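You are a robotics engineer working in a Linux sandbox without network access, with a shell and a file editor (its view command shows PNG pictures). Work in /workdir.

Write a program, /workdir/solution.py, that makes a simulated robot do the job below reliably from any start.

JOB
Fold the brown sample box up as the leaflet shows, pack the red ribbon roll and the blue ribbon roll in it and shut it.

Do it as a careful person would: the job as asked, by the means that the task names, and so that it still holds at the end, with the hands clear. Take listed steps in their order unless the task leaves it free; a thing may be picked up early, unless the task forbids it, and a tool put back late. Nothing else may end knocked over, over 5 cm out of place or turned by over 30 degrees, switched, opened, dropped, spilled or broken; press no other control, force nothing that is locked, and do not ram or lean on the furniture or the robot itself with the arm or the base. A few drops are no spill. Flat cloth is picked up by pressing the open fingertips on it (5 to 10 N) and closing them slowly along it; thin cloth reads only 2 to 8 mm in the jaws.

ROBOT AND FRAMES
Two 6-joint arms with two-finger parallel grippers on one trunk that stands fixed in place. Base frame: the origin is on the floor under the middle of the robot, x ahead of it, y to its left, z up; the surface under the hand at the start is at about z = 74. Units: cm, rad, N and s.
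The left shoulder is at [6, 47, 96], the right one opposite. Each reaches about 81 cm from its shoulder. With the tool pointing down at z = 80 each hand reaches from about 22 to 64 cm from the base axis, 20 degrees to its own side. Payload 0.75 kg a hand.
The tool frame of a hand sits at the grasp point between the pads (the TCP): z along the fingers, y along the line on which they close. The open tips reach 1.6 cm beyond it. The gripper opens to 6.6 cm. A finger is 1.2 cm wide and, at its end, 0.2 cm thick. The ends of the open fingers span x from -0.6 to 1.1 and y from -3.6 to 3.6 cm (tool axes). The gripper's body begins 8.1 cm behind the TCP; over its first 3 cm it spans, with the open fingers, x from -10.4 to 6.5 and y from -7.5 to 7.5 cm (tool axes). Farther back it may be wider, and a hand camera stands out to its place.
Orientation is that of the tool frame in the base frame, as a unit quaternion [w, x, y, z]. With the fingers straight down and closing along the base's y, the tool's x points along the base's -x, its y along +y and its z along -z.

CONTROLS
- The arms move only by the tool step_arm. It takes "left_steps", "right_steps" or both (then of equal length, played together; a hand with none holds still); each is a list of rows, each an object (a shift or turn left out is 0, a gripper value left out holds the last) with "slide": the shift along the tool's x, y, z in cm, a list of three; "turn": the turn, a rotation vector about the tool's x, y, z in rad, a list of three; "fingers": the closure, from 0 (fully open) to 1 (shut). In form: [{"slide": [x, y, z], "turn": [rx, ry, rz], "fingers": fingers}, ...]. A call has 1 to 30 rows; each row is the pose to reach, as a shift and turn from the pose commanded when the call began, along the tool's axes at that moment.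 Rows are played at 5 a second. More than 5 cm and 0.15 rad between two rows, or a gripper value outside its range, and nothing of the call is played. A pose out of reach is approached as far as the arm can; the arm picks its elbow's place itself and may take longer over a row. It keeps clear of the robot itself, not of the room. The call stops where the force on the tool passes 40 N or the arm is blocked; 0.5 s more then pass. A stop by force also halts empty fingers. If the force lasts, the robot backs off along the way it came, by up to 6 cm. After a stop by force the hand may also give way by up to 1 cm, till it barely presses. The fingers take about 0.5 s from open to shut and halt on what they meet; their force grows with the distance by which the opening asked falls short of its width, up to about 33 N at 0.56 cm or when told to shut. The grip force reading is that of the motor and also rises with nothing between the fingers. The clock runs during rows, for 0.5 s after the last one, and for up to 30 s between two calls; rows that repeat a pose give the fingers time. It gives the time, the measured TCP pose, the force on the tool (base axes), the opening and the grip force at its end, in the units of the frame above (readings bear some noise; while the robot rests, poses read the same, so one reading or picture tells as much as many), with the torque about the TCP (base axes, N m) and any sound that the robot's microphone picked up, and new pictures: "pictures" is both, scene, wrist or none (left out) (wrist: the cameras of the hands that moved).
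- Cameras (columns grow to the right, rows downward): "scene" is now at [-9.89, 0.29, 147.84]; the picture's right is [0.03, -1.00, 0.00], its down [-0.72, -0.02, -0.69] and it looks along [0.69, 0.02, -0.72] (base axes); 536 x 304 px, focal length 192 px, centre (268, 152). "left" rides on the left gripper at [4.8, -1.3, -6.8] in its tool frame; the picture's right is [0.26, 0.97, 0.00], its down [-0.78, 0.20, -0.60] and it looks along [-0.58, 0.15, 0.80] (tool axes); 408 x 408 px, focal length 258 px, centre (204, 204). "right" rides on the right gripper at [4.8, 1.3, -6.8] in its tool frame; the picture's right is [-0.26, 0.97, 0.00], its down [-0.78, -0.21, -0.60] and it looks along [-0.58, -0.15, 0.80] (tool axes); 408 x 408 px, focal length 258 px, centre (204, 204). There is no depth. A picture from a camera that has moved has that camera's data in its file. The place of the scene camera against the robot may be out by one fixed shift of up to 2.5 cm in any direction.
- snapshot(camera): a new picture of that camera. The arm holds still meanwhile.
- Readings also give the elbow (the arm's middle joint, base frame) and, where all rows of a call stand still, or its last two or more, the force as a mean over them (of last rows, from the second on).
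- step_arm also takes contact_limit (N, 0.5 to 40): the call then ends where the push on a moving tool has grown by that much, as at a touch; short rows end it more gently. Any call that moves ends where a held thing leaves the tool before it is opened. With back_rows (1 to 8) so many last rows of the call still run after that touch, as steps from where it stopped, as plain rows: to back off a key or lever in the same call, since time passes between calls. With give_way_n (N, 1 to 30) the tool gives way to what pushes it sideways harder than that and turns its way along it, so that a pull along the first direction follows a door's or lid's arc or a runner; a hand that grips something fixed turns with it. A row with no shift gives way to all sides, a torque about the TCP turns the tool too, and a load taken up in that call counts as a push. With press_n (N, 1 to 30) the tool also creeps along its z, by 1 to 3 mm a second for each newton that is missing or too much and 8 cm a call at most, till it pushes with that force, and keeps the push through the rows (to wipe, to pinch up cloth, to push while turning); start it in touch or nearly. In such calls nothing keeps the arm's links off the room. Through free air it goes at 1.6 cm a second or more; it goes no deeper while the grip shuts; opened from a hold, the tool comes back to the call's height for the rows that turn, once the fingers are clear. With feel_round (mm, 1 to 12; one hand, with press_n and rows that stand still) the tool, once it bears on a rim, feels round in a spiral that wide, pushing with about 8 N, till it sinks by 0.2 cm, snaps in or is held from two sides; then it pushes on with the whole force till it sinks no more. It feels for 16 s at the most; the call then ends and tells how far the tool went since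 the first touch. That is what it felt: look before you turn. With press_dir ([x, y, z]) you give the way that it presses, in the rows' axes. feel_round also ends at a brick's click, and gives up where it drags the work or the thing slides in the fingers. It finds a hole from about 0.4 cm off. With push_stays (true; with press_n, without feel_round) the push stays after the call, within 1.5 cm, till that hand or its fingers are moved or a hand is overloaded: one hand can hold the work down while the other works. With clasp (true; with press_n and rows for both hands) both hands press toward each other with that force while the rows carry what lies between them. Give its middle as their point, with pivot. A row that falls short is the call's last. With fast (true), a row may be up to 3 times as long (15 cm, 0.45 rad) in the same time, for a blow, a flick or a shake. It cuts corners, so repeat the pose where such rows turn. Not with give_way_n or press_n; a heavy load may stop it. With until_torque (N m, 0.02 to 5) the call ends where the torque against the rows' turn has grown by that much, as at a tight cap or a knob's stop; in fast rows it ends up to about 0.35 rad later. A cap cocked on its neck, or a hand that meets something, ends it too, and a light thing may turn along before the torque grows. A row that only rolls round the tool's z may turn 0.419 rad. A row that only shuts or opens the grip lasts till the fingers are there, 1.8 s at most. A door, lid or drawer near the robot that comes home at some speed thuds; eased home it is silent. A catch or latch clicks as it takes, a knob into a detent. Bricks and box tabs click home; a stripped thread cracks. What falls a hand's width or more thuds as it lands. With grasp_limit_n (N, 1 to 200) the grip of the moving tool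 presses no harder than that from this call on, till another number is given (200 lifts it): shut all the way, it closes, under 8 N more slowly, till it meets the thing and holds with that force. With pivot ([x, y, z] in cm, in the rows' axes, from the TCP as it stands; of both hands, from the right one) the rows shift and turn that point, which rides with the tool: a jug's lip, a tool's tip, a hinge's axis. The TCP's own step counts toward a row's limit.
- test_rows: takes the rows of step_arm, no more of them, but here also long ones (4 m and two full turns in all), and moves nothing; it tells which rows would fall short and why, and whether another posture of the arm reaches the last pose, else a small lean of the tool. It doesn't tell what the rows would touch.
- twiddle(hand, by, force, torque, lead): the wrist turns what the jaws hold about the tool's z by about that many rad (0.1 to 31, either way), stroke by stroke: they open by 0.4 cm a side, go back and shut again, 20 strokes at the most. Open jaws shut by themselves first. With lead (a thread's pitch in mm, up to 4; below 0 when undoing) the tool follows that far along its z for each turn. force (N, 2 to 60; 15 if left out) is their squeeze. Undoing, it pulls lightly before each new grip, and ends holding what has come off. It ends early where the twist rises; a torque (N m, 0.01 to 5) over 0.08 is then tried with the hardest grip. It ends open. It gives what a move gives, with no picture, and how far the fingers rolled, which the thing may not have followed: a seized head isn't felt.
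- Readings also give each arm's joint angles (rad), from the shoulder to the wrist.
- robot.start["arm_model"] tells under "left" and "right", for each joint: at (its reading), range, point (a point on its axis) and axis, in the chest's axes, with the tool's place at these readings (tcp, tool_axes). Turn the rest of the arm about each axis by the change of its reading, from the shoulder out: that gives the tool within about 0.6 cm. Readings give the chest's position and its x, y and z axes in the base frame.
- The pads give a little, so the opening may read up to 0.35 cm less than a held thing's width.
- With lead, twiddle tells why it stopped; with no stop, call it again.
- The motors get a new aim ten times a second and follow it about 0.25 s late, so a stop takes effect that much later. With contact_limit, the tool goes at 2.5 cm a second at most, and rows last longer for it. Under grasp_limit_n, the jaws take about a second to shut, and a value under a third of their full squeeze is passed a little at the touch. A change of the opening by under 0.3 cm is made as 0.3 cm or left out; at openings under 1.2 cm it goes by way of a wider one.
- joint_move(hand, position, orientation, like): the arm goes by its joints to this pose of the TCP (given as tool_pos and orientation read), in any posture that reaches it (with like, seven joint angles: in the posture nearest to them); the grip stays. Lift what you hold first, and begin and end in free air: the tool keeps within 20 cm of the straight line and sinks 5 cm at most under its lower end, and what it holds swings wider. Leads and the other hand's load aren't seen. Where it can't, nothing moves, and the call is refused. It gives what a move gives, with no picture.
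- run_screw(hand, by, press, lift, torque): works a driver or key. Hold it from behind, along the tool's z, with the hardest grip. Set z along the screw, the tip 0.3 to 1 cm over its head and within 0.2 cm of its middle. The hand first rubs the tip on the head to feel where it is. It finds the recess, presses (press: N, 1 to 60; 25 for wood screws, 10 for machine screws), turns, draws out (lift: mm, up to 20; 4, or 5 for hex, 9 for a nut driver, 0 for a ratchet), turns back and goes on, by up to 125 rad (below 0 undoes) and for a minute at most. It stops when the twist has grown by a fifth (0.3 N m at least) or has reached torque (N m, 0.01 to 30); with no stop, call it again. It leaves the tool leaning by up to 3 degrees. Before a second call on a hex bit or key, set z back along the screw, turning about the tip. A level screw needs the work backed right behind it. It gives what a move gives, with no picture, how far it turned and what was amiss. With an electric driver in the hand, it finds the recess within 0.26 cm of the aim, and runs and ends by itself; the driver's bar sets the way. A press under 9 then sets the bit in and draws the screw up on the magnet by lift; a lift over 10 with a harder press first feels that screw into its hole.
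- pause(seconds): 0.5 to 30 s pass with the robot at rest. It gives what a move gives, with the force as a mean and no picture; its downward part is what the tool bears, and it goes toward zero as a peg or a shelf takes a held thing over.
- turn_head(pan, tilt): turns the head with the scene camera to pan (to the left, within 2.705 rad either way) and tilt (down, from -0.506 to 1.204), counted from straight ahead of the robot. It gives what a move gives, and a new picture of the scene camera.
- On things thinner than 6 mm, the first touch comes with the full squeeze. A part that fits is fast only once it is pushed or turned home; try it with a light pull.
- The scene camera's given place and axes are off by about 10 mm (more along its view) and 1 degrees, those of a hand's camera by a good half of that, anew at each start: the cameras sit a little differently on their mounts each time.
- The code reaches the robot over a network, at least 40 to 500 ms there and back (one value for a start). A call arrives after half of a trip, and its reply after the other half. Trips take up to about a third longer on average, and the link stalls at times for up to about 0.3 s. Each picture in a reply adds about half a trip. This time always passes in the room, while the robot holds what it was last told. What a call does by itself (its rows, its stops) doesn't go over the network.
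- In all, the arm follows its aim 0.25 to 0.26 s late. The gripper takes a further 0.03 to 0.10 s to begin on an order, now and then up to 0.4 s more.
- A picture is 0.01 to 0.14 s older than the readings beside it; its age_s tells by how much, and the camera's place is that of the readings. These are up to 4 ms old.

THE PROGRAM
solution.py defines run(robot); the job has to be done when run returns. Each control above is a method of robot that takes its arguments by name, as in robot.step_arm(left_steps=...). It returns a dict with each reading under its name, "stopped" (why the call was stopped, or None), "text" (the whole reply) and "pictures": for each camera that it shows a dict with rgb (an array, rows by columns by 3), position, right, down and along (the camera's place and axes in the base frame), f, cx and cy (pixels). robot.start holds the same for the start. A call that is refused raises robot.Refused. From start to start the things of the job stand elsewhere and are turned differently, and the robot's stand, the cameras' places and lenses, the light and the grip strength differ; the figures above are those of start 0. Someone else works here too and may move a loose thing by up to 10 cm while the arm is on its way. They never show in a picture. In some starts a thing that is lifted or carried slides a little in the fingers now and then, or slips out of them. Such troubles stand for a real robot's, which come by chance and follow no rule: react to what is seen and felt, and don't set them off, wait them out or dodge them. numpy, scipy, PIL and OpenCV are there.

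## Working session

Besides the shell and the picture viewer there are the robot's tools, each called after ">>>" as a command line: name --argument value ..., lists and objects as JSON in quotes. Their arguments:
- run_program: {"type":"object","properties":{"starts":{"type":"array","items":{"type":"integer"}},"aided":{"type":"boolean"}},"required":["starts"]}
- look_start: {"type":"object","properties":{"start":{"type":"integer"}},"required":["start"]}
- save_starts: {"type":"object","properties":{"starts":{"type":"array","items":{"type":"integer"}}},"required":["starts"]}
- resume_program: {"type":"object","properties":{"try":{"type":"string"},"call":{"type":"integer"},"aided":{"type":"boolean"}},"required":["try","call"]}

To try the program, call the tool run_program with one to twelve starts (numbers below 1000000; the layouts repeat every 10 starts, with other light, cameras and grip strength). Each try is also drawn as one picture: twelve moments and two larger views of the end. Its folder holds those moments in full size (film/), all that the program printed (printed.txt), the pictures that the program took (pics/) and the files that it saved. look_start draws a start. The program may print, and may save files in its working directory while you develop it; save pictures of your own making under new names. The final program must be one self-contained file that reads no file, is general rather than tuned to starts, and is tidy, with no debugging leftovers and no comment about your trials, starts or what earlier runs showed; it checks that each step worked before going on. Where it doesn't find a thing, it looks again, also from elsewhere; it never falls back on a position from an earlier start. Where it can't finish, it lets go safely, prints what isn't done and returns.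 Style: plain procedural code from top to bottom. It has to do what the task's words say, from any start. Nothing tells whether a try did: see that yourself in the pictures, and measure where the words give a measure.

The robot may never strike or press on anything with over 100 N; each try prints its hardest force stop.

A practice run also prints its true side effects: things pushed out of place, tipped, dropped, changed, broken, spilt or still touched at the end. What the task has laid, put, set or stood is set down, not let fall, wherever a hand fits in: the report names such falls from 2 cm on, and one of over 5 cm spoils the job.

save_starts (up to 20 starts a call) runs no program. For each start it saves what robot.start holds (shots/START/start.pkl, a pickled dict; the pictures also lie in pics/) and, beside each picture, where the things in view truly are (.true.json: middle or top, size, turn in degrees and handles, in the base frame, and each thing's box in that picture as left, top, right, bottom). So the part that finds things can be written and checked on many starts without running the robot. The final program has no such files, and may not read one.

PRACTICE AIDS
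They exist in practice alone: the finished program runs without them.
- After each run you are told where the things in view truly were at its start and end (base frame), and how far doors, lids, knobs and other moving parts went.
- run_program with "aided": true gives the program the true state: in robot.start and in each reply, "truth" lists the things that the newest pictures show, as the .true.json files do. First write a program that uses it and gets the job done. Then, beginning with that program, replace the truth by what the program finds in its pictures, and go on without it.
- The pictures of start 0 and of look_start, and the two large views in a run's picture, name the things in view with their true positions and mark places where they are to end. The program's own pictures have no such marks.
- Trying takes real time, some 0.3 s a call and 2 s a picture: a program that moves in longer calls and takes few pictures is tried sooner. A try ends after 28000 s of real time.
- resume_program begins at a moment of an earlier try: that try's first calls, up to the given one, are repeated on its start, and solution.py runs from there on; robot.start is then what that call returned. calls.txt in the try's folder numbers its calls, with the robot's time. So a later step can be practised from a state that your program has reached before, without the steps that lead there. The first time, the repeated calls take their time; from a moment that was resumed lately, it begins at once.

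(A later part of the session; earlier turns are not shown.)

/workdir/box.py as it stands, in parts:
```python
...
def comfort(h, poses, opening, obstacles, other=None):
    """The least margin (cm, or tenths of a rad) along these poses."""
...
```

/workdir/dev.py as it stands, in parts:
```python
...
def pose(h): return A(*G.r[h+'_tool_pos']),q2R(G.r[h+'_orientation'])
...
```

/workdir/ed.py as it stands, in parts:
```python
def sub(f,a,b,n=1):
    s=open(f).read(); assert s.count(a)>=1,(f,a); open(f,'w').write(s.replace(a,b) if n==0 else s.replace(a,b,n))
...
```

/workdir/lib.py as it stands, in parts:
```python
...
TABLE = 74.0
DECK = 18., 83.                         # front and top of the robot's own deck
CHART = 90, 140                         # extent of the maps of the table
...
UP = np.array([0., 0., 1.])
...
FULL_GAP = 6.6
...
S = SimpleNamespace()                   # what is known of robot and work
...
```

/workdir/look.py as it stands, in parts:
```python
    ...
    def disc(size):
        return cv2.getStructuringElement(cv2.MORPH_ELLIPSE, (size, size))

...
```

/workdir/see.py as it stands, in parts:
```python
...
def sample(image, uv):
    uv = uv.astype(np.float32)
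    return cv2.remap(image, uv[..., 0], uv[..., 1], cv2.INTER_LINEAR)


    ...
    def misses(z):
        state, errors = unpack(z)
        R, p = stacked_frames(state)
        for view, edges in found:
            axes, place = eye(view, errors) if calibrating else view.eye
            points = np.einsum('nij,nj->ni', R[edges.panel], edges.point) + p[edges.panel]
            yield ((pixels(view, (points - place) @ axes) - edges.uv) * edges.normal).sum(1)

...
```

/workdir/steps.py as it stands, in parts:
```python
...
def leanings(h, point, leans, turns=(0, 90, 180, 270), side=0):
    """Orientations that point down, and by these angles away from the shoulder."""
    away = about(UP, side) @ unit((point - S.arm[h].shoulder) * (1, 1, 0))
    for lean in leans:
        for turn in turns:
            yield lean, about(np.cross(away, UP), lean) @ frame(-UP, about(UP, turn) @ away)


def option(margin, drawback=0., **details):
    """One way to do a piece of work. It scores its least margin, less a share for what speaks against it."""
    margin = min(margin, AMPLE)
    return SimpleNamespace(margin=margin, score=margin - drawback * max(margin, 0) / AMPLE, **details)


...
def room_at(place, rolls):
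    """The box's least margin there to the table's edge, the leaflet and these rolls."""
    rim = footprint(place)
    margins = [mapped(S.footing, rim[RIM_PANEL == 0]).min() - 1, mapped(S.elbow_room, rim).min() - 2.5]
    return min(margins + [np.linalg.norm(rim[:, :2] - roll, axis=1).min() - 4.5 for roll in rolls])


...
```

```bash
cd /workdir && cat lib.py motion.py main.py
```

```text
import re
from itertools import islice
from types import SimpleNamespace

import cv2
import numpy as np
from scipy.ndimage import distance_transform_edt
from scipy.spatial.transform import Rotation

HANDS = ('left', 'right')
OTHER = {'left': 'right', 'right': 'left'}
MIRROR = {'left': -1, 'right': 1}
TABLE = 74.0
DECK = 18., 83.                         # front and top of the robot's own deck
CHART = 90, 140                         # extent of the maps of the table
HEADROOM = 40                           # and their height over it
UP = np.array([0., 0., 1.])
TIP = np.array([.39, 0., 1.6])          # midway between the fingertips, tool frame
FULL_GAP = 6.6
SAG = np.radians([.3, .16, .17, .3, .3, 0])         # give of each joint per N m
DRAG = np.radians([.22, .75, .55, .3, .3, .35])     # lag of each joint from friction
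S = SimpleNamespace()                   # what is known of robot and work


class GiveUp(Exception):
    """The job can't be finished."""


class Upset(Exception):
    """A piece of work has to be broken off: a thing was moved, a place is out of reach, or a force stopped the hand."""


# ---------------------------------------------------------------- geometry

def vec(*a):
    return np.array(a, float)


def unit(v):
    return v / np.linalg.norm(v)


def rot(v):
    return cv2.Rodrigues(np.asarray(v, float))[0]


def rotvec(R):
    return Rotation.from_matrix(R).as_rotvec()


def about(axis, degrees):
    return rot(np.asarray(axis, float) * np.radians(degrees))


def rz(a):
    c, s = np.cos(a), np.sin(a)
    return np.array([[c, -s, 0], [s, c, 0], [0, 0, 1]])


def ry(a):
    c, s = np.cos(a), np.sin(a)
    return np.array([[c, 0, s], [0, 1, 0], [-s, 0, c]])


def frame(z, y):
    """Tool orientation with the fingers along z, closing along y."""
    z = unit(np.asarray(z, float))
    y = unit(y - z * (y @ z))
    return np.array([np.cross(y, z), y, z]).T


# ---------------------------------------------------------------- arm model

def read_arm(model):
    point, at = np.array(model['point']), model['at']
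    upper, fore = point[3] - point[1], point[5] - point[3]
    radial = np.cross(model['axis'][1], UP)
    return SimpleNamespace(
        shoulder=point[1] + np.round(S.now['chest position']),
        upper=np.linalg.norm(upper), fore=np.linalg.norm(fore),
        hand=np.linalg.norm(model['tcp'] - point[5]),
        bend=np.arctan2(upper @ radial, upper[2]) - at[1],
        limits=np.delete(model['range'], 2, 0), offset=np.zeros(6), gap=FULL_GAP)


def chain(h, q):
    """TCP, orientation, and a point on each joint's axis with that axis."""
    arm, s = S.arm[h], MIRROR[h]
    waist = rz(s * q[0])
    fore = waist @ ry(q[1] + q[2])
    rolled = fore @ rz(s * q[3])
    R = rolled @ ry(q[4]) @ rz(s * q[5])
    elbow = arm.shoulder + arm.upper * (waist @ ry(q[1] + arm.bend))[:, 2]
    wrist = elbow + arm.fore * fore[:, 2]
    points = np.array([arm.shoulder, arm.shoulder, elbow, wrist, wrist, wrist])
    axes = np.array([s * UP, waist[:, 1], waist[:, 1], s * fore[:, 2], rolled[:, 1], s * R[:, 2]])
    return wrist + arm.hand * R[:, 2], R, points, axes


def solve(h, tip, R):
    """Joint angles that put the fingertips there, or None if too far."""
    arm, s = S.arm[h], MIRROR[h]
    w = tip - R @ TIP - arm.hand * R[:, 2] - arm.shoulder
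    d = np.linalg.norm(w)
    if not 8 < d < arm.upper + arm.fore:
        return None
    azimuth, line = np.arctan2(w[1], w[0]), np.arccos(w[2] / d)
    a1 = line - np.arccos((d * d + arm.upper ** 2 - arm.fore ** 2) / (2 * d * arm.upper))
    a2 = line + np.arccos((d * d + arm.fore ** 2 - arm.upper ** 2) / (2 * d * arm.fore))
    m = (rz(azimuth) @ ry(a2)).T @ R
    return vec(s * azimuth, a1 - arm.bend, a2 - a1 + arm.bend, s * np.arctan2(m[1, 2], m[0, 2]),
               np.arccos(np.clip(m[2, 2], -1, 1)), s * np.arctan2(m[2, 1], -m[2, 0]))


def ease(h, q):
    """How far (rad) the posture is from a joint's end, a stretched elbow or a straight wrist."""
    if q is None:
        return -1.
    low, high = S.arm[h].limits.T
    return min((q - low).min(), (high - q).min(), (q[2] - .3) / 2, q[4] - .2)


def weight_torque(h, q):
    p, R, points, axes = chain(h, q)
    masses = ((.8, .3 * points[1] + .7 * points[2], 1), (.32, .75 * points[2] + .25 * points[3], 2),
              (.41, .22 * points[2] + .78 * points[3], 3), (.12, points[4], 4),
              (.55, p - 11 * R[:, 2] - 1.5 * R[:, 0], 5))
    torque = np.zeros(6)
    for mass, centre, last in masses:
        moment = np.cross(centre - points[:last + 1], -.0981 * mass * UP)
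        torque[:last + 1] += (moment * axes[:last + 1]).sum(1)
    return torque


def hand_balls(gap):
    """The hand as balls (x, y, z, radius) in the tool frame."""
    balls = [(0, y, -9.8, 1.9) for y in (-6, -4, -2, 0, 2, 4, 6)]
    balls += [(0, 0, z, 3.3) for z in (-13, -16.5, -20)]
    balls += [(-4.5, 0, -12, 2.6), (-7.7, 0, -11, 3), (2.5, 0, -9.5, 2.2), (4.8, 0, -8.2, 2.5)]
    for s in (-1, 1):
        balls += [(x, s * (gap / 2 + y), z, r) for x, y, z, r in
                  ((.3, .5, -.2, 1), (.15, .8, -2, 1.55), (-.8, 1.3, -4.2, 1.6), (.8, 1.3, -4.2, 1.6),
                   (-1.4, 1.7, -6.8, 1.9), (1.1, 1.7, -6.8, 1.9))]
    return np.array(balls, float)


def arm_balls(h, q, gap):
    p, R, points, _ = chain(h, q)
    hand = hand_balls(gap)
    hand[:, :3] = hand[:, :3] @ R.T + p
    fore = [(*(points[3] + k * (points[2] - points[3])), 3) for k in (.15, .3, .45, .6)]
    return np.vstack([hand, fore])


def ball_gap(a, b):
    return (np.linalg.norm(a[:, None, :3] - b[None, :, :3], axis=2) - a[:, None, 3] - b[None, :, 3]).min()


def mapped(chart, points):
    """A map of the table or of the room over it, one cell to the cm, read at these points."""
    cells = np.atleast_2d(points)[:, :chart.ndim] + (0, CHART[1] // 2, -TABLE)[:chart.ndim]
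    return chart[tuple(np.clip(np.round(cells), 0, np.subtract(chart.shape, 1)).astype(int).T)]


def room_gap(balls):
    """Clearance of a hand from what stands on the table and, fingers aside, from the table and the robot's deck."""
    body = balls[balls[:, 3] > 1.85]
    deck = np.hypot(np.maximum(body[:, 0] - DECK[0], 0), np.maximum(body[:, 2] - DECK[1], 0))
    return min((np.minimum(body[:, 2] - TABLE, deck) - body[:, 3]).min(), (mapped(S.elbow_room, balls) - balls[:, 3]).min())


# ---------------------------------------------------------------- moving

def call(name, **arguments):
    reply = getattr(S.robot, name)(**arguments)
    if 't' in reply:
        S.now = reply
    S.clicks += str(reply.get('heard')).count('click')
    return reply


def joints(h):
    return np.delete(S.now[h + '_joint angles'], 2)


def tips(h):
    """Where the fingertips are, and how the hand is turned."""
    p, R = chain(h, joints(h) + S.arm[h].offset)[:2]
    return p + R @ TIP, R


def gap(h):
    return S.now[h + '_finger_gap']


def take_stock(h):
    """Start afresh from the measured pose."""
    arm = S.arm[h]
    arm.q, arm.lag, arm.pose = joints(h), np.zeros(6), tips(h)
    arm.sent, arm.lead = chain(h, arm.q)[:2], np.zeros(3)


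def command(h, tip, R):
    """The pose to ask for so that the soft arm gets its fingertips there."""
    arm = S.arm[h]
    q = solve(h, tip, R)
    if q is None:
        raise Upset
    q = q - arm.offset
    arm.lag = np.clip(arm.lag + (q - arm.q) / .002, -1, 1)
    arm.q, arm.pose = q, (tip, R)
    return chain(h, q - SAG * weight_torque(h, q) + DRAG * arm.lag)[:2]


def goto(h, tip, R):
    """A move by the joints through free air."""
    arm = S.arm[h]
    first, sent = joints(h), command(h, tip, R)
    arm.lead = np.zeros(3)
    try:
        reply = call('joint_move', hand=h, position=sent[0].tolist(), like=np.insert(arm.q, 2, 0).tolist(),
                     orientation=np.roll(Rotation.from_matrix(sent[1]).as_quat(), 1).tolist())
    except S.robot.Refused:
        steps = np.linspace(first, arm.q, int(np.abs(arm.q - first).max() / .1) + 2)[1:-1]
        play(h, between(arm.sent, [chain(h, q)[:2] for q in steps] + [sent], 4, 8), None, 1)
        return
    arm.sent = sent
    if reply['stopped']:
        take_stock(h)
        raise Upset


def between(start, way, step, degrees):
    poses, (p0, R0) = [], start
    for p, R in way:
        turn = rotvec(R0.T @ R)
        n = int(max(np.linalg.norm(p - p0) / step, np.degrees(np.linalg.norm(turn)) / degrees) + .999) or 1
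        poses += [(p0 + (p - p0) * k / n, R0 @ rot(turn * k / n)) for k in range(1, n + 1)]
        p0, R0 = p, R
    return poses


def play(h, poses, gaps, hold, press=0, **options):
    """Send commanded poses as rows."""
    arm = S.arm[h]
    gaps = np.broadcast_to(arm.gap if gaps is None else gaps, len(poses))
    rows = list(zip(poses, gaps))
    rows += rows[-1:] * hold
    while rows:
        (p0, R0), part = arm.sent, rows[:30]
        steps = [{'slide': (R0.T @ (p - p0)).tolist(), 'turn': rotvec(R0.T @ R).tolist(),
                  'fingers': float(np.clip(1 - g / FULL_GAP, 0, 1))} for (p, R), g in part]
        if press:
            options.update(press_n=float(press), press_dir=(tips(h)[1].T @ -UP).tolist())
        stopped = call('step_arm', **{h + '_steps': steps}, **options)['stopped'] or ''
        row = re.search(r'row (\d+)', stopped)
        done = min(max(int(row[1]), 1), len(part)) if row else len(part)
        arm.sent, arm.gap = part[done - 1]
        rows = rows[done:]
        if stopped and 'left the tool' not in stopped:
            take_stock(h)
            raise Upset
        if stopped and not press:       # the robot has given up its aim for the measured pose
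            aim, arm.sent = arm.sent, chain(h, joints(h))[:2]
            rows = [(pose, arm.gap) for pose in between(arm.sent, [aim], 1, 5)] + rows


def follow(h, way, step=3., degrees=6., gaps=None, hold=0, **options):
    """Take the fingertips through these poses."""
    poses = [command(h, *pose) for pose in between(S.arm[h].pose, way, step, degrees)]
    play(h, poses, gaps, hold, **options)


def nudge(h, way=None, press=0, gaps=None, hold=0, **options):
    """Rows counted from the last aim, for work in touch; with press the force sets the height."""
    arm = S.arm[h]
    (tip0, R0), (p0, sent) = arm.pose, arm.sent
    way = way or [arm.pose]
    poses = [(p0 + sent @ R0.T @ (tip - tip0 - (R - R0) @ TIP), sent @ R0.T @ R) for tip, R in way]
    arm.pose = way[-1]
    play(h, poses, gaps, hold, press, **options)


def swung(pose, point, axis, degrees):
    turn = about(axis, degrees)
    return point + turn @ (pose[0] - point), turn @ pose[1]


def swing(h, point, axis, degrees, step):
    n = int(abs(degrees) / step + .999) or 1
    return [swung(S.arm[h].pose, point, axis, degrees * k / n) for k in range(1, n + 1)]


def lift(h, rise, gaps=None):
    tip, R = S.arm[h].pose
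    nudge(h, between((tip, R), [(tip + rise * UP, R)], 1.5, 6), gaps=gaps)
    goto(h, *tips(h))


def drifting(poses, shift):
    return [(p + shift * (k + 1) / len(poses), R) for k, (p, R) in enumerate(poses)]


def slide(h, shift, press, rows=4, **options):
    nudge(h, drifting([S.arm[h].pose] * rows, shift), press, **options)


def bear_down(h, force):
    """Touch down and press. The arm is drawn in meanwhile, or its give would shove the work away."""
    home = unit((S.arm[h].shoulder - tips(h)[0]) * (1, 1, 0))
    nudge(h, press=6, hold=7)
    steps = int((force - 6) / 9 + .999)
    for k in range(1, steps + 1):
        slide(h, home * .05 * (force - 6) / steps, 6 + (force - 6) * k / steps, 3, hold=1)


def strive(h, tip, R, opening=0., tries=1, most=4., **options):
    """Move against a resistance: the aim is led on by as much as the soft arm stays behind.
    Returns how far short the fingertips end."""
    arm = S.arm[h]
    for _ in range(tries):
        part = between(arm.pose, [(tip + arm.lead, R)], .6, 4)
        gaps = np.linspace(arm.gap, opening, len(part) + 1)[1:]
        play(h, [command(h, *pose) for pose in part], gaps, 0, **options)
        short = tip - tips(h)[0]
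        arm.lead = arm.lead + short - np.clip(short, -.25, .25)
        arm.lead *= most / max(most, np.linalg.norm(arm.lead))
        if np.linalg.norm(short) < .5:
            break
    return np.linalg.norm(short)


def withdraw():
    """Let go and draw both hands back from the work, last the one that holds it down."""
    hands, S.busy, S.hold = sorted(HANDS, key=S.busy.__contains__), set(), None
    for h in hands:
        for _ in range(2):
            take_stock(h)
            tip, R = tips(h)
            if tip[2] > TABLE + 21:
                break
            try:
                if h == S.laden:
                    nudge(h, press=4, hold=29)
                    S.laden, tip = None, tips(h)[0]
                    take_stock(h)
                nudge(h, gaps=min(gap(h) + 1.5, FULL_GAP), hold=2)
                back = tip - 4 * R[:, 2] + UP
                follow(h, [(back, R), (back + 6 * UP, R)], 1.2)
                break
            except Upset:
                pass


# ---------------------------------------------------------------- the job

def attempt(action, *arguments):
    """One piece of work, and a look at what came of it. False if it was broken off."""
    try:
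        action(*arguments)
        calm = True
    except Upset:
        withdraw()
        calm = False
    look()
    return calm


def fold(name, angle, tries, action, *arguments):
    """Repeat an action till that crease is seen to rest at this angle or more."""
    for _ in range(tries):
        if S.angles[name] < angle:
            attempt(action, *arguments)
    if S.angles[name] < angle:
        raise GiveUp('the %s is not folded' % name)


def clear_work_place():
    goal = work_place()
    for colour in 3 * COLOURS:
        seek_roll(colour)
        if distance_to_work(S.rolls[colour], goal) < 5.2:
            attempt(set_aside, colour, goal)


def bring_to_work_place():
    for _ in range(4):
        goal = work_place()
        off = np.diff(places_between(S.place, goal, 2), axis=0)[0]
        if np.hypot(*off[:2]) < 2.5 and abs(off[2]) < .09:
            break
        clear_work_place()
        attempt(carry, goal)


def fold_sides():
    clear_work_place()
    for name in sorted(('left side', 'right side'), key=lambda name: -plan_stroke(name).score):
        fold(name, 55, 14, stroke, name)
        attempt(bend, name, 154)
        fold(name, 78, 3, bend, name, 158)
    fold('inner wall', 23, 8, stroke, 'inner wall')     # far enough to be gripped later
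    bring_to_work_place()


def fold_ears():
    for end in ENDS:
        for side in SIDES:
            fold(ear_name(side, end), 66, 4, fold_ear, side, end)


def fold_front():
    for _ in range(6):
        if curl() < CURLED:
            fold('front wall', 22, 3, raise_front)
        attempt(let_up)
        for side in SIDES:
            attempt(erect, side)
        attempt(roll_over)
        if S.angles['front wall'] > 75 and S.clicks >= 2:
            settle(dict.fromkeys(FRONT + ('left side', 'right side', 'left front ear', 'right front ear'), 90.))
            return
    raise GiveUp('the inner wall is not latched')


def fold_lid_edges():
    for name in LID[3:]:
        fold(name, 55, 14, stroke, name)
        fold(name, 88, 3, bend, name, 168)
        settle({name: S.angles[name]})
    fold('lid flap', 55, 14, stroke, 'lid flap')


def fold_back_wall():
    attempt(lift_lid)
    fold('back wall', 18, 2, lift_lid)
    attempt(let_up)


def pack_rolls():
    for colour in 5 * COLOURS:
        if not packed(colour):
            attempt(pack, colour)
    for colour in COLOURS:
        if not packed(colour):
            raise GiveUp('the %s roll is not packed' % colour)


def shut_box():
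    for _ in range(4):
        if sum(lid_state()) < 150:
            attempt(tuck_lid)
        if sum(lid_state()) >= 150 and attempt(press_lid) and sum(lid_state()) > 168:
            return
    raise GiveUp('the lid is not shut')


def begin(robot):
    S.robot, S.now = robot, robot.start
    S.arm = {h: read_arm(robot.start['arm_model'][h]) for h in HANDS}
    S.errors, S.known, S.white = np.zeros(30), np.eye(30), dict.fromkeys(CAMERAS, vec(150, 150, 150))
    S.footing, S.elbow_room = np.full(CHART, 50.), np.full((*CHART, HEADROOM), 50.)
    S.place, S.angles, S.rolls = vec(42, 0, np.pi), dict.fromkeys(HINGES, 0.), {}
    S.expected, S.loose, S.busy, S.hold, S.laden, S.clicks = {}, set(), set(), None, None, 0
    for h in HANDS:
        take_stock(h)


STEPS = survey, fold_sides, fold_ears, fold_front, fold_lid_edges, fold_back_wall, pack_rolls, shut_box


def run(robot):
    begin(robot)
    for k, step in enumerate(STEPS):
        try:
            step()
        except (GiveUp, Upset, robot.Refused) as reason:
            withdraw()
            print('Stopped:', str(reason) or 'a hand met something', '- not done:',
                  ', '.join(left.__name__.replace('_', ' ') for left in STEPS[k:]))
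            return
    print('The box is folded, packed and shut.')
```

```bash
cd /workdir && cat look.py
```

```text
# ---------------------------------------------------------------- looking

GAZE = unit(vec(-.13, 0, 1))            # the part of a hand's picture that its fingers leave clear
LOOKOUT = {'left': vec(33, 31, 97), 'right': vec(33, -36, 99)}
TILT = .88                              # of the head
PLACE_SPREAD = vec(1, 1, .1)


def travel(h, tip, R):
    """A move through free air, by way of a higher place if anything is in between."""
    other = OTHER[h]
    obstacles = np.vstack([work_balls(), arm_balls(other, joints(other) + S.arm[other].offset, gap(other))])
    start, first, last = tips(h), joints(h) + S.arm[h].offset, solve(h, tip, R)
    if last is None:
        raise Upset

    def clearance(qs):
        path = np.vstack([np.linspace(a, b, 13)[1:] for a, b in zip(qs, qs[1:])])[:-1]
        return min(min(ball_gap(b, obstacles), (b[:, 2] - b[:, 3]).min() - TABLE, room_gap(b))
                   for b in (arm_balls(h, q, gap(h)) for q in path))

    routes = [[]]
    for rise in (5, 10, 16):
        for shift in vec(0, 0, rise), vec(0, -8 * MIRROR[h], rise), vec(-8, 0, rise):
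            routes += [[(start[0] + shift, start[1])], [(tip + shift, R)], [(start[0] + shift, start[1]), (tip + shift, R)]]
    best, choice = -np.inf, []
    for route in routes:
        qs = [solve(h, *pose) for pose in route]
        if all(ease(h, q) > 0 for q in qs):
            room = clearance([first, *qs, last])
            if room > best + .3:
                best, choice = room, route
            if best > 2.5:
                break
    for pose in choice + [(tip, R)]:
        goto(h, *pose)


def gazing(target, tip, right):
    """The hand's orientation that shows the target from this place."""
    return frame(target - tip, right) @ frame(GAZE, vec(0, 1, 0)).T


def park(h):
    """Out of the way, with open fingers and the box in view."""
    tip = LOOKOUT[h]
    R = gazing(at(0, 3 + 4 * MIRROR[h], 2), tip, vec(MIRROR[h], 0, 0))
    if np.linalg.norm(tips(h)[0] - tip) > 3 or np.linalg.norm(rotvec(tips(h)[1].T @ R)) > .15:
        travel(h, tip, R)
    if gap(h) < FULL_GAP - .3:
        nudge(h, gaps=FULL_GAP, hold=1)


def calibration_poses(h, count):
    """Views of the blank in postures as unlike each other as can be."""
    obstacles, poses, postures = work_balls(), [], []
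    for target in (at(0, -9), at(0, 6), at(0, 23)):
        for side in (-50, 0, 50):
            for lean, R in leanings(h, target, (0, 20, 40, 55), side=side):
                for distance in (16, 24):
                    pose = target - distance * R @ GAZE, R
                    if pose[0][0] > DECK[0] + 6 and pose[0][2] > TABLE + 11 and comfort(h, [pose], FULL_GAP, obstacles) > 2.5:
                        poses.append(pose)
                        postures.append(solve(h, *pose) * (2, 2, 2, 1, 1.5, .7))
                        break
    postures = np.array(postures)
    chosen = [np.linalg.norm(postures - postures.mean(0), axis=1).argmin()]
    while len(chosen) < count:
        chosen.append(np.linalg.norm(postures[:, None] - postures[chosen], axis=2).min(1).argmax())
    return [poses[k] for k in sorted(chosen, key=lambda k: postures[k][5])]


def accept(state):
    S.place, S.angles = vec(*state[:2], state[2] % (2 * np.pi)), dict(zip(HINGES, state[3:]))


def settle(angles):
    """These creases are known, and stay as they are till they are worked on."""
    S.angles.update(angles)
    S.loose -= set(angles)
    S.expected = {name: angle for name, angle in S.expected.items() if name not in angles}


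def block_of(centre):
    """Points on the two rims of a roll that lies there."""
    ring = [ROLL_WIDTH / 2 * vec(np.cos(a), np.sin(a), 0) for a in np.arange(0, 6.28, .2)]
    return np.array([vec(*centre, TABLE + z) + p for z in (0, ROLL_HEIGHT) for p in ring])


def hull_middle(points):
    m = cv2.moments(cv2.convexHull(points.astype(np.float32)))
    return vec(m['m10'], m['m01']) / (m['m00'] + 1e-9), m['m00']


def find_roll(view, colour):
    """Where the picture shows that roll, and its size there against that of a roll lying flat."""
    red, green, blue = np.log(view.rgb).transpose(2, 0, 1)
    tint = red - np.maximum(green, blue) - (green - blue).clip(0) if colour == 'red' else blue - np.maximum(red, green)
    mask = (tint > (.27 if colour == 'red' else .14)) & (view.rgb.max(2) > .2)
    count, labels = cv2.connectedComponents(cv2.morphologyEx(mask.astype(np.uint8), cv2.MORPH_CLOSE, np.ones((3, 3))))
    best = None
    for k in np.flatnonzero(np.bincount(labels.ravel())[1:] > 15) + 1:
        blob = np.argwhere(labels == k)[:, None, ::-1] + [(-.4, 0), (.4, 0), (0, -.4), (0, .4)]
        middle, area = hull_middle(blob.reshape(-1, 2))
        centre = seen = ground(view, middle, ROLL_HEIGHT / 2)[:2]
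        for _ in range(2):
            model, model_area = hull_middle(project(view, block_of(centre)))
            centre = centre + seen - ground(view, model, ROLL_HEIGHT / 2)[:2]
        size = area / (model_area + 1e-9)
        if 18 < centre[0] < 80 and abs(centre[1]) < 65 and .3 < size < 1.6:
            if best is None or abs(size - 1) < abs(best[1] - 1):
                best = centre, size
    return best


def chart_table(views):
    """Map how far each spot is from the table's edge, and from things that are no part of the job."""
    x, y = np.mgrid[:CHART[0], :CHART[1]]
    spots = np.dstack([x, y - CHART[1] // 2, np.full(CHART, TABLE)])
    top, drop, busy = np.zeros((3, *CHART), np.uint8)

    def disc(size):
        return cv2.getStructuringElement(cv2.MORPH_ELLIPSE, (size, size))

    for view in views:
        view.eye = eye(view)
        uv, job = project(view, spots), silhouette(view, stacked_frames(box_state()))
        for centre in S.rolls.values():
            cv2.fillConvexPoly(job, cv2.convexHull(project(view, block_of(centre)).astype(np.int32)), 1)
        seen = sample(1 - cv2.dilate(view.hidden.astype(np.float32), disc(7)), uv) > .9
        light = sample(view.rgb[..., 1], uv)
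        top |= seen & (light > .5)
        drop |= seen & (light < .4)
        marked = sample(view.edges[..., 0] + view.edges[..., 2], uv) > .06 ** 2
        busy[seen] = (marked & (sample(cv2.dilate(job, disc(9)), uv) == 0))[seen]
    parts = cv2.connectedComponents(cv2.morphologyEx(top, cv2.MORPH_OPEN, disc(5)))[1]
    table = np.zeros(CHART, np.uint8)
    cv2.fillConvexPoly(table, cv2.convexHull(cv2.findNonZero(np.uint8(parts == mapped(parts, at(0, 0))))), 1)
    S.footing = cv2.distanceTransform(table, cv2.DIST_L2, 5) - cv2.distanceTransform(1 - table, cv2.DIST_L2, 5)
    count, parts, sizes, _ = cv2.connectedComponentsWithStats(
        cv2.morphologyEx(busy & (S.footing > 4), cv2.MORPH_CLOSE, disc(5)))
    covered = np.zeros(CHART, np.uint8)
    for k in np.flatnonzero(sizes[1:, cv2.CC_STAT_AREA] > 40) + 1:
        cv2.fillConvexPoly(covered, cv2.convexHull(cv2.findNonZero(np.uint8(parts == k))), 1)
    sight = spots.reshape(-1, 3) - views[0].eye[1]      # a thing may rise steeply from its near edge on
    sight /= np.hypot(sight[:, :1], sight[:, 1:2])
    depth = sum(mapped(covered, spots.reshape(-1, 3) - k * sight) for k in range(10)).reshape(CHART)
    S.elbow_room = distance_transform_edt(np.arange(HEADROOM) >= 3 * (covered * depth)[..., None])


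def fits(views, state):
    """Whether the pictures show card, and hardly any table, within the box's outline."""
    card = empty = 0
    for view in views:
        inside = view.card[silhouette(view, stacked_frames(state)) > 0]
        card, empty = card + (inside > 0).sum() / view.scale ** 2, empty + (inside < 0).sum() / view.scale ** 2
    return card > 90 * len(views) and empty < .13 * card


def box_moved():
    view, state = picture('scene'), box_state()
    best, shift = align(view, state)
    here = (view.card * silhouette(view, stacked_frames(state))).sum()
    return np.linalg.norm(shift) > .9 * view.scale and best - here > 20 * view.scale ** 2


def track(views, expected):
    """Fit the box to the pictures, starting from where it was and what should have happened to it."""
    before = box_state()
    hoped = np.r_[S.place, [expected.get(name, S.angles[name]) for name in HINGES]]
    loose = [k for k, name in enumerate(HINGES, 3) if name in S.loose]
    toll = np.where(before == hoped, .12, .04)[3:]

    def merit(state):
        return agreement(views, state) - toll @ np.minimum(np.abs(state - before), np.abs(state - hoped) + 2)[3:]

    def placed(state):
        return refine(views, state, np.r_[PLACE_SPREAD, 0 * state[3:]], (.9, .5))[0]

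    def scan(state, keys, step):
        trials = [state]
        for k in keys:
            low = -40 if 'ear' in HINGES[k - 3] else -8 * (state[k] > 8)
            angles = np.arange(low, 126, step)
            if len(keys) > 1:
                angles = angles[angles < max(before[k], hoped[k]) + 35]
            trials = [np.r_[trial[:k], angle, trial[k + 1:]] for trial in trials for angle in angles]
        return max([state] + trials, key=merit)

    def polished(state):
        for k in loose:
            parent = PANELS[HINGES[k - 3]].parent
            if hoped[k] != before[k] and parent in expected:
                state = scan(state, (HINGES.index(parent) + 3, k), 9)
        for _ in range(2):
            first = state
            for k in loose:
                state = scan(state, (k,), 6)
            spread = np.r_[PLACE_SPREAD, [6. * (k in loose) for k in range(3, len(state))]]
            state = refine(views, state, spread, (.7, .45, .3))[0]
            if np.abs(state - first)[3:].max() < 10:
                break
        return state

    seeds = [hoped, (hoped + before) / 2, before] if expected else [before]
    seeds += [search(views[0], seed, range(-12, 13, 4)) for seed in seeds]
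    seeds = sorted(map(placed, seeds), key=merit, reverse=True)
    state = polished(seeds[0])
    return state if fits(views, state) else max([state, *map(polished, seeds[1:])], key=merit)


def gather():
    """Pictures from the head, and from each hand that is free to withdraw."""
    free = [h for h in HANDS if h not in S.busy]
    for h in sorted(free, key=lambda h: -np.linalg.norm(tips(h)[0] - LOOKOUT[h])):
        park(h)
    call('pause', seconds=.5)
    return [picture(camera) for camera in ('scene', *free)]


def note_rolls(views):
    for colour in COLOURS:
        found = [f for f in (find_roll(view, colour) for view in views) if f]
        S.rolls.pop(colour, None)
        if found:
            S.rolls[colour] = min(found, key=lambda f: abs(f[1] - 1))[0]


def glances():
    """Pictures from the head turned this way and that; it ends turned as before."""
    for pan, tilt in ((.6, TILT), (-.6, TILT), (0, TILT - .3), (0, TILT + .25)):
        view = digest('scene', call('turn_head', pan=pan, tilt=tilt)['pictures']['scene'])
        call('turn_head', pan=0, tilt=TILT)
        yield view


def look():
    """Bring up to date where the box and the rolls are, and how far each crease is folded."""
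    expected, S.expected, elsewhere = S.expected, {}, glances()
    S.loose |= set(expected)
    for attempt in range(5):
        try:
            views = gather()
        except Upset:
            withdraw()
            continue
        state = track(views, expected)
        if fits(views, state):
            accept(state)
            note_rolls(views)
            return
        withdraw()
        S.place = search(next(elsewhere) if attempt else views[0], box_state(), range(0, 360, 10))[:3]
    raise GiveUp('the box is not to be seen')


def seek_roll(colour):
    elsewhere = glances()
    while colour not in S.rolls:
        view = next(elsewhere, None)
        if view is None:
            raise GiveUp('the %s roll is not to be seen' % colour)
        found = find_roll(view, colour)
        if found:
            S.rolls[colour] = found[0]


def calibrate():
    """Find the errors of the cameras and the joints from many views of the flat blank. False if it moved meanwhile."""
    views, known = [], (S.errors, S.known)
    for h in HANDS:
        for pose in calibration_poses(h, 7):
            travel(h, *pose)
            call('pause', seconds=.5)
            views.append(picture(h))
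        park(h)
        if box_moved():
            return False
    views += gather()
    state = box_state()
    shifts = [align(view, state)[1] for view in views]
    state, miss = refine(views, state, np.r_[3 * PLACE_SPREAD, 0 * state[3:]], (1.5, 1.2, .8, .5, .4), True, shifts)
    if miss > .6:
        S.errors, S.known = known
        return False
    for h in HANDS:
        S.arm[h].offset = S.errors[CAMERAS[h]][6:]
        take_stock(h)
    accept(state)
    return True


def survey():
    """Find the blank, the rolls, the table's edges and the leaflet, and calibrate."""
    first = digest('scene', call('turn_head', pan=0, tilt=TILT)['pictures']['scene'])
    accept(search(first, box_state(), range(0, 360, 10)))
    elsewhere = glances()
    for _ in range(4):
        try:
            views = gather()
            state = search(views[0], box_state(), range(0, 360, 10))
            state = refine(views[:1], state, np.r_[2 * PLACE_SPREAD, 0 * state[3:]], (2, 1, .5))[0]
            if not fits(views[:1], state):
                accept(search(next(elsewhere), state, range(0, 360, 10)))
                continue
            accept(state)
            note_rolls(views[:1])
            chart_table([first, views[0]])
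            if calibrate():
                views = gather()
                note_rolls(views)
                chart_table([first, views[0]])
                return
        except Upset:
            withdraw()
    raise GiveUp('the flat box is not to be seen')
```

```bash
cd /workdir && for l in 699 802 1167 1736 1868; do sed -n ${l}p solution.py; done
```

```text
        return np.concatenate([z[:count], S.known @ z[count:] if calibrating else [], weights * np.concatenate(list(misses(z)))])
                    if pose[0][0] > DECK[0] + 6 and pose[0][2] > TABLE + 11 and comfort(h, [pose], FULL_GAP, obstacles) > 2.5:
    return min(places, key=lambda p: abs(p[0] - 40) / 4 + abs(p[1]) / 6 + 5 * (np.pi - p[2]) + 3 * max(1 - room_at(p, []), 0))
            choices.append(option(comfort(h, [pose], 5, obstacles), abs(lean - 40) / 40 + .3 * (R[2, 0] < 0), h=h, pose=pose))
            choices.append(option(comfort(h, [(point + 9 * UP, R), (point, R)], 0, obstacles), lean / 60, h=h, pose=(point, R)))
```

```bash
cd /workdir && grep -n -B6 -A3 "return min(places, key" steps.py; grep -n -B8 -A3 "choices.append(option(comfort(h, \[pose\], 5" lid.py front.py steps.py pack.py; grep -n -B8 -A3 "choices.append(option(comfort(h, \[(point + 9" lid.py front.py steps.py pack.py; grep -n "def leanings" -A14 steps.py; cat ed.py
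```

```text
105-    return all(room_at(place, rolls) >= least for place in places_between(start, goal)[1:])
106-
107-
108-def work_place():
109-    """Where both arms work best, with the lid to the robot's right, as far as the table allows."""
110-    places = [vec(x, y, np.radians(turn)) for x in (38, 40, 42, 44) for y in range(-16, 5, 2) for turn in (180, 170, 160)]
111:    return min(places, key=lambda p: abs(p[0] - 40) / 4 + abs(p[1]) / 6 + 5 * (np.pi - p[2]) + 3 * max(1 - room_at(p, []), 0))
112-
113-
114-def standing_sides():
lid.py-69-
lid.py-70-def plan_backstop(h):
lid.py-71-    """Open fingers that stand against the front wall."""
lid.py-72-    obstacles, choices = work_balls(LID), []
lid.py-73-    for lean in (32, 40, 48):
lid.py-74-        for flip in (1, -1):
lid.py-75-            R = about(way(1, 0), lean) @ frame(-UP, way(flip, 0))
lid.py-76-            pose = at(0, -8.35, 4.3) - .49 * R[:, 0] * np.sign(R[2, 0]), R
lid.py:77:            choices.append(option(comfort(h, [pose], 5, obstacles), abs(lean - 40) / 40 + .3 * (R[2, 0] < 0), h=h, pose=pose))
lid.py-78-    return best_of(choices)
lid.py-79-
lid.py-80-
lid.py-201-    follow(rear, [(tip + way(0, 2, 3), R), (tip + way(0, 6, 9), R)], 1)
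lid.py-202-    S.busy = set()
lid.py-203-
lid.py-204-
lid.py-205-def plan_press():
lid.py-206-    point, obstacles, choices = at(0, -4.4, 5), work_balls(LID), []
lid.py-207-    for h in HANDS:
lid.py-208-        for lean, R in leanings(h, point, (0, 15, 30)):
lid.py:209:            choices.append(option(comfort(h, [(point + 9 * UP, R), (point, R)], 0, obstacles), lean / 60, h=h, pose=(point, R)))
lid.py-210-    return best_of(choices)
lid.py-211-
lid.py-212-
26:def leanings(h, point, leans, turns=(0, 90, 180, 270), side=0):
27-    """Orientations that point down, and by these angles away from the shoulder."""
28-    away = about(UP, side) @ unit((point - S.arm[h].shoulder) * (1, 1, 0))
29-    for lean in leans:
30-        for turn in turns:
31-            yield lean, about(np.cross(away, UP), lean) @ frame(-UP, about(UP, turn) @ away)
32-
33-
34-def option(margin, drawback=0., **details):
35-    """One way to do a piece of work. It scores its least margin, less a share for what speaks against it."""
36-    margin = min(margin, AMPLE)
37-    return SimpleNamespace(margin=margin, score=margin - drawback * max(margin, 0) / AMPLE, **details)
38-
39-
40-def best_of(options):
def sub(f,a,b,n=1):
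    s=open(f).read(); assert s.count(a)>=1,(f,a); open(f,'w').write(s.replace(a,b) if n==0 else s.replace(a,b,n))
def cut(f,a,b,new):
    s=open(f).read(); i=s.index(a); j=s.index(b,i) if b else len(s); open(f,'w').write(s[:i]+new+s[j:])
```

```bash
cd /workdir && python - <<'E'
from ed import *
sub('look.py',"    top, drop, busy = np.zeros((3, *CHART), np.uint8)\n","    top, busy = np.zeros((2, *CHART), np.uint8)\n")
sub('look.py',"""        light = sample(view.rgb[..., 1], uv)
        top |= seen & (light > .5)
        drop |= seen & (light < .4)
""","""        top |= seen & (sample(view.rgb[..., 1], uv) > .5)
""")
sub('look.py',"    count, labels = cv2.connectedComponents(cv2.morphologyEx(mask.astype(np.uint8), cv2.MORPH_CLOSE, np.ones((3, 3))))\n",
 "    labels = cv2.connectedComponents(cv2.morphologyEx(mask.astype(np.uint8), cv2.MORPH_CLOSE, np.ones((3, 3))))[1]\n")
sub('look.py',"""    count, parts, sizes, _ = cv2.connectedComponentsWithStats(
        cv2.morphologyEx(busy & (S.footing > 4), cv2.MORPH_CLOSE, disc(5)))
""","""    parts, sizes = cv2.connectedComponentsWithStats(cv2.morphologyEx(busy & (S.footing > 4), cv2.MORPH_CLOSE, disc(5)))[1:3]
""")
sub('look.py',"""            for lean, R in leanings(h, target, (0, 20, 40, 55), side=side):""","""            for _, R in leanings(h, target, (0, 20, 40, 55), side=side):""")
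sub('look.py',"""                    if pose[0][0] > DECK[0] + 6 and pose[0][2] > TABLE + 11 and comfort(h, [pose], FULL_GAP, obstacles) > 2.5:
""","""                    in_the_open = pose[0][0] > DECK[0] + 6 and pose[0][2] > TABLE + 11
                    if in_the_open and comfort(h, [pose], FULL_GAP, obstacles) > 2.5:
""")
sub('see.py',"""        return np.concatenate([z[:count], S.known @ z[count:] if calibrating else [], weights * np.concatenate(list(misses(z)))])
""","""        prior = S.known @ z[count:] if calibrating else []
        return np.concatenate([z[:count], prior, weights * np.concatenate(list(misses(z)))])
""")
sub('steps.py',"""    return min(places, key=lambda p: abs(p[0] - 40) / 4 + abs(p[1]) / 6 + 5 * (np.pi - p[2]) + 3 * max(1 - room_at(p, []), 0))
""","""    return min(places, key=lambda p: abs(p[0] - 40) / 4 + abs(p[1]) / 6 + 5 * (np.pi - p[2])
               + 3 * max(1 - room_at(p, []), 0))
""")
sub('lid.py',"""            choices.append(option(comfort(h, [pose], 5, obstacles), abs(lean - 40) / 40 + .3 * (R[2, 0] < 0), h=h, pose=pose))
""","""            drawback = abs(lean - 40) / 40 + .3 * (R[2, 0] < 0)
            choices.append(option(comfort(h, [pose], 5, obstacles), drawback, h=h, pose=pose))
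""")
sub('lid.py',"""            choices.append(option(comfort(h, [(point + 9 * UP, R), (point, R)], 0, obstacles), lean / 60, h=h, pose=(point, R)))
""","""            margin = comfort(h, [(point + 9 * UP, R), (point, R)], 0, obstacles)
            choices.append(option(margin, lean / 60, h=h, pose=(point, R)))
""")
E
cat lib.py motion.py box.py see.py look.py steps.py front.py lid.py pack.py main.py > solution.py && python un.py && ./mk.sh x1.py && python mock.py 0 1 2>&1 | tail -8; cat lib.py motion.py box.py see.py look.py steps.py front.py lid.py pack.py main.py > solution.py; tail -3 solution.py
```

```text
unused def run
{}
long []
0 GIVE UP the inner wall is not latched
1 GIVE UP the inner wall is not latched
                  ', '.join(left.__name__.replace('_', ' ') for left in STEPS[k:]))
            return
    print('The box is folded, packed and shut.')
```

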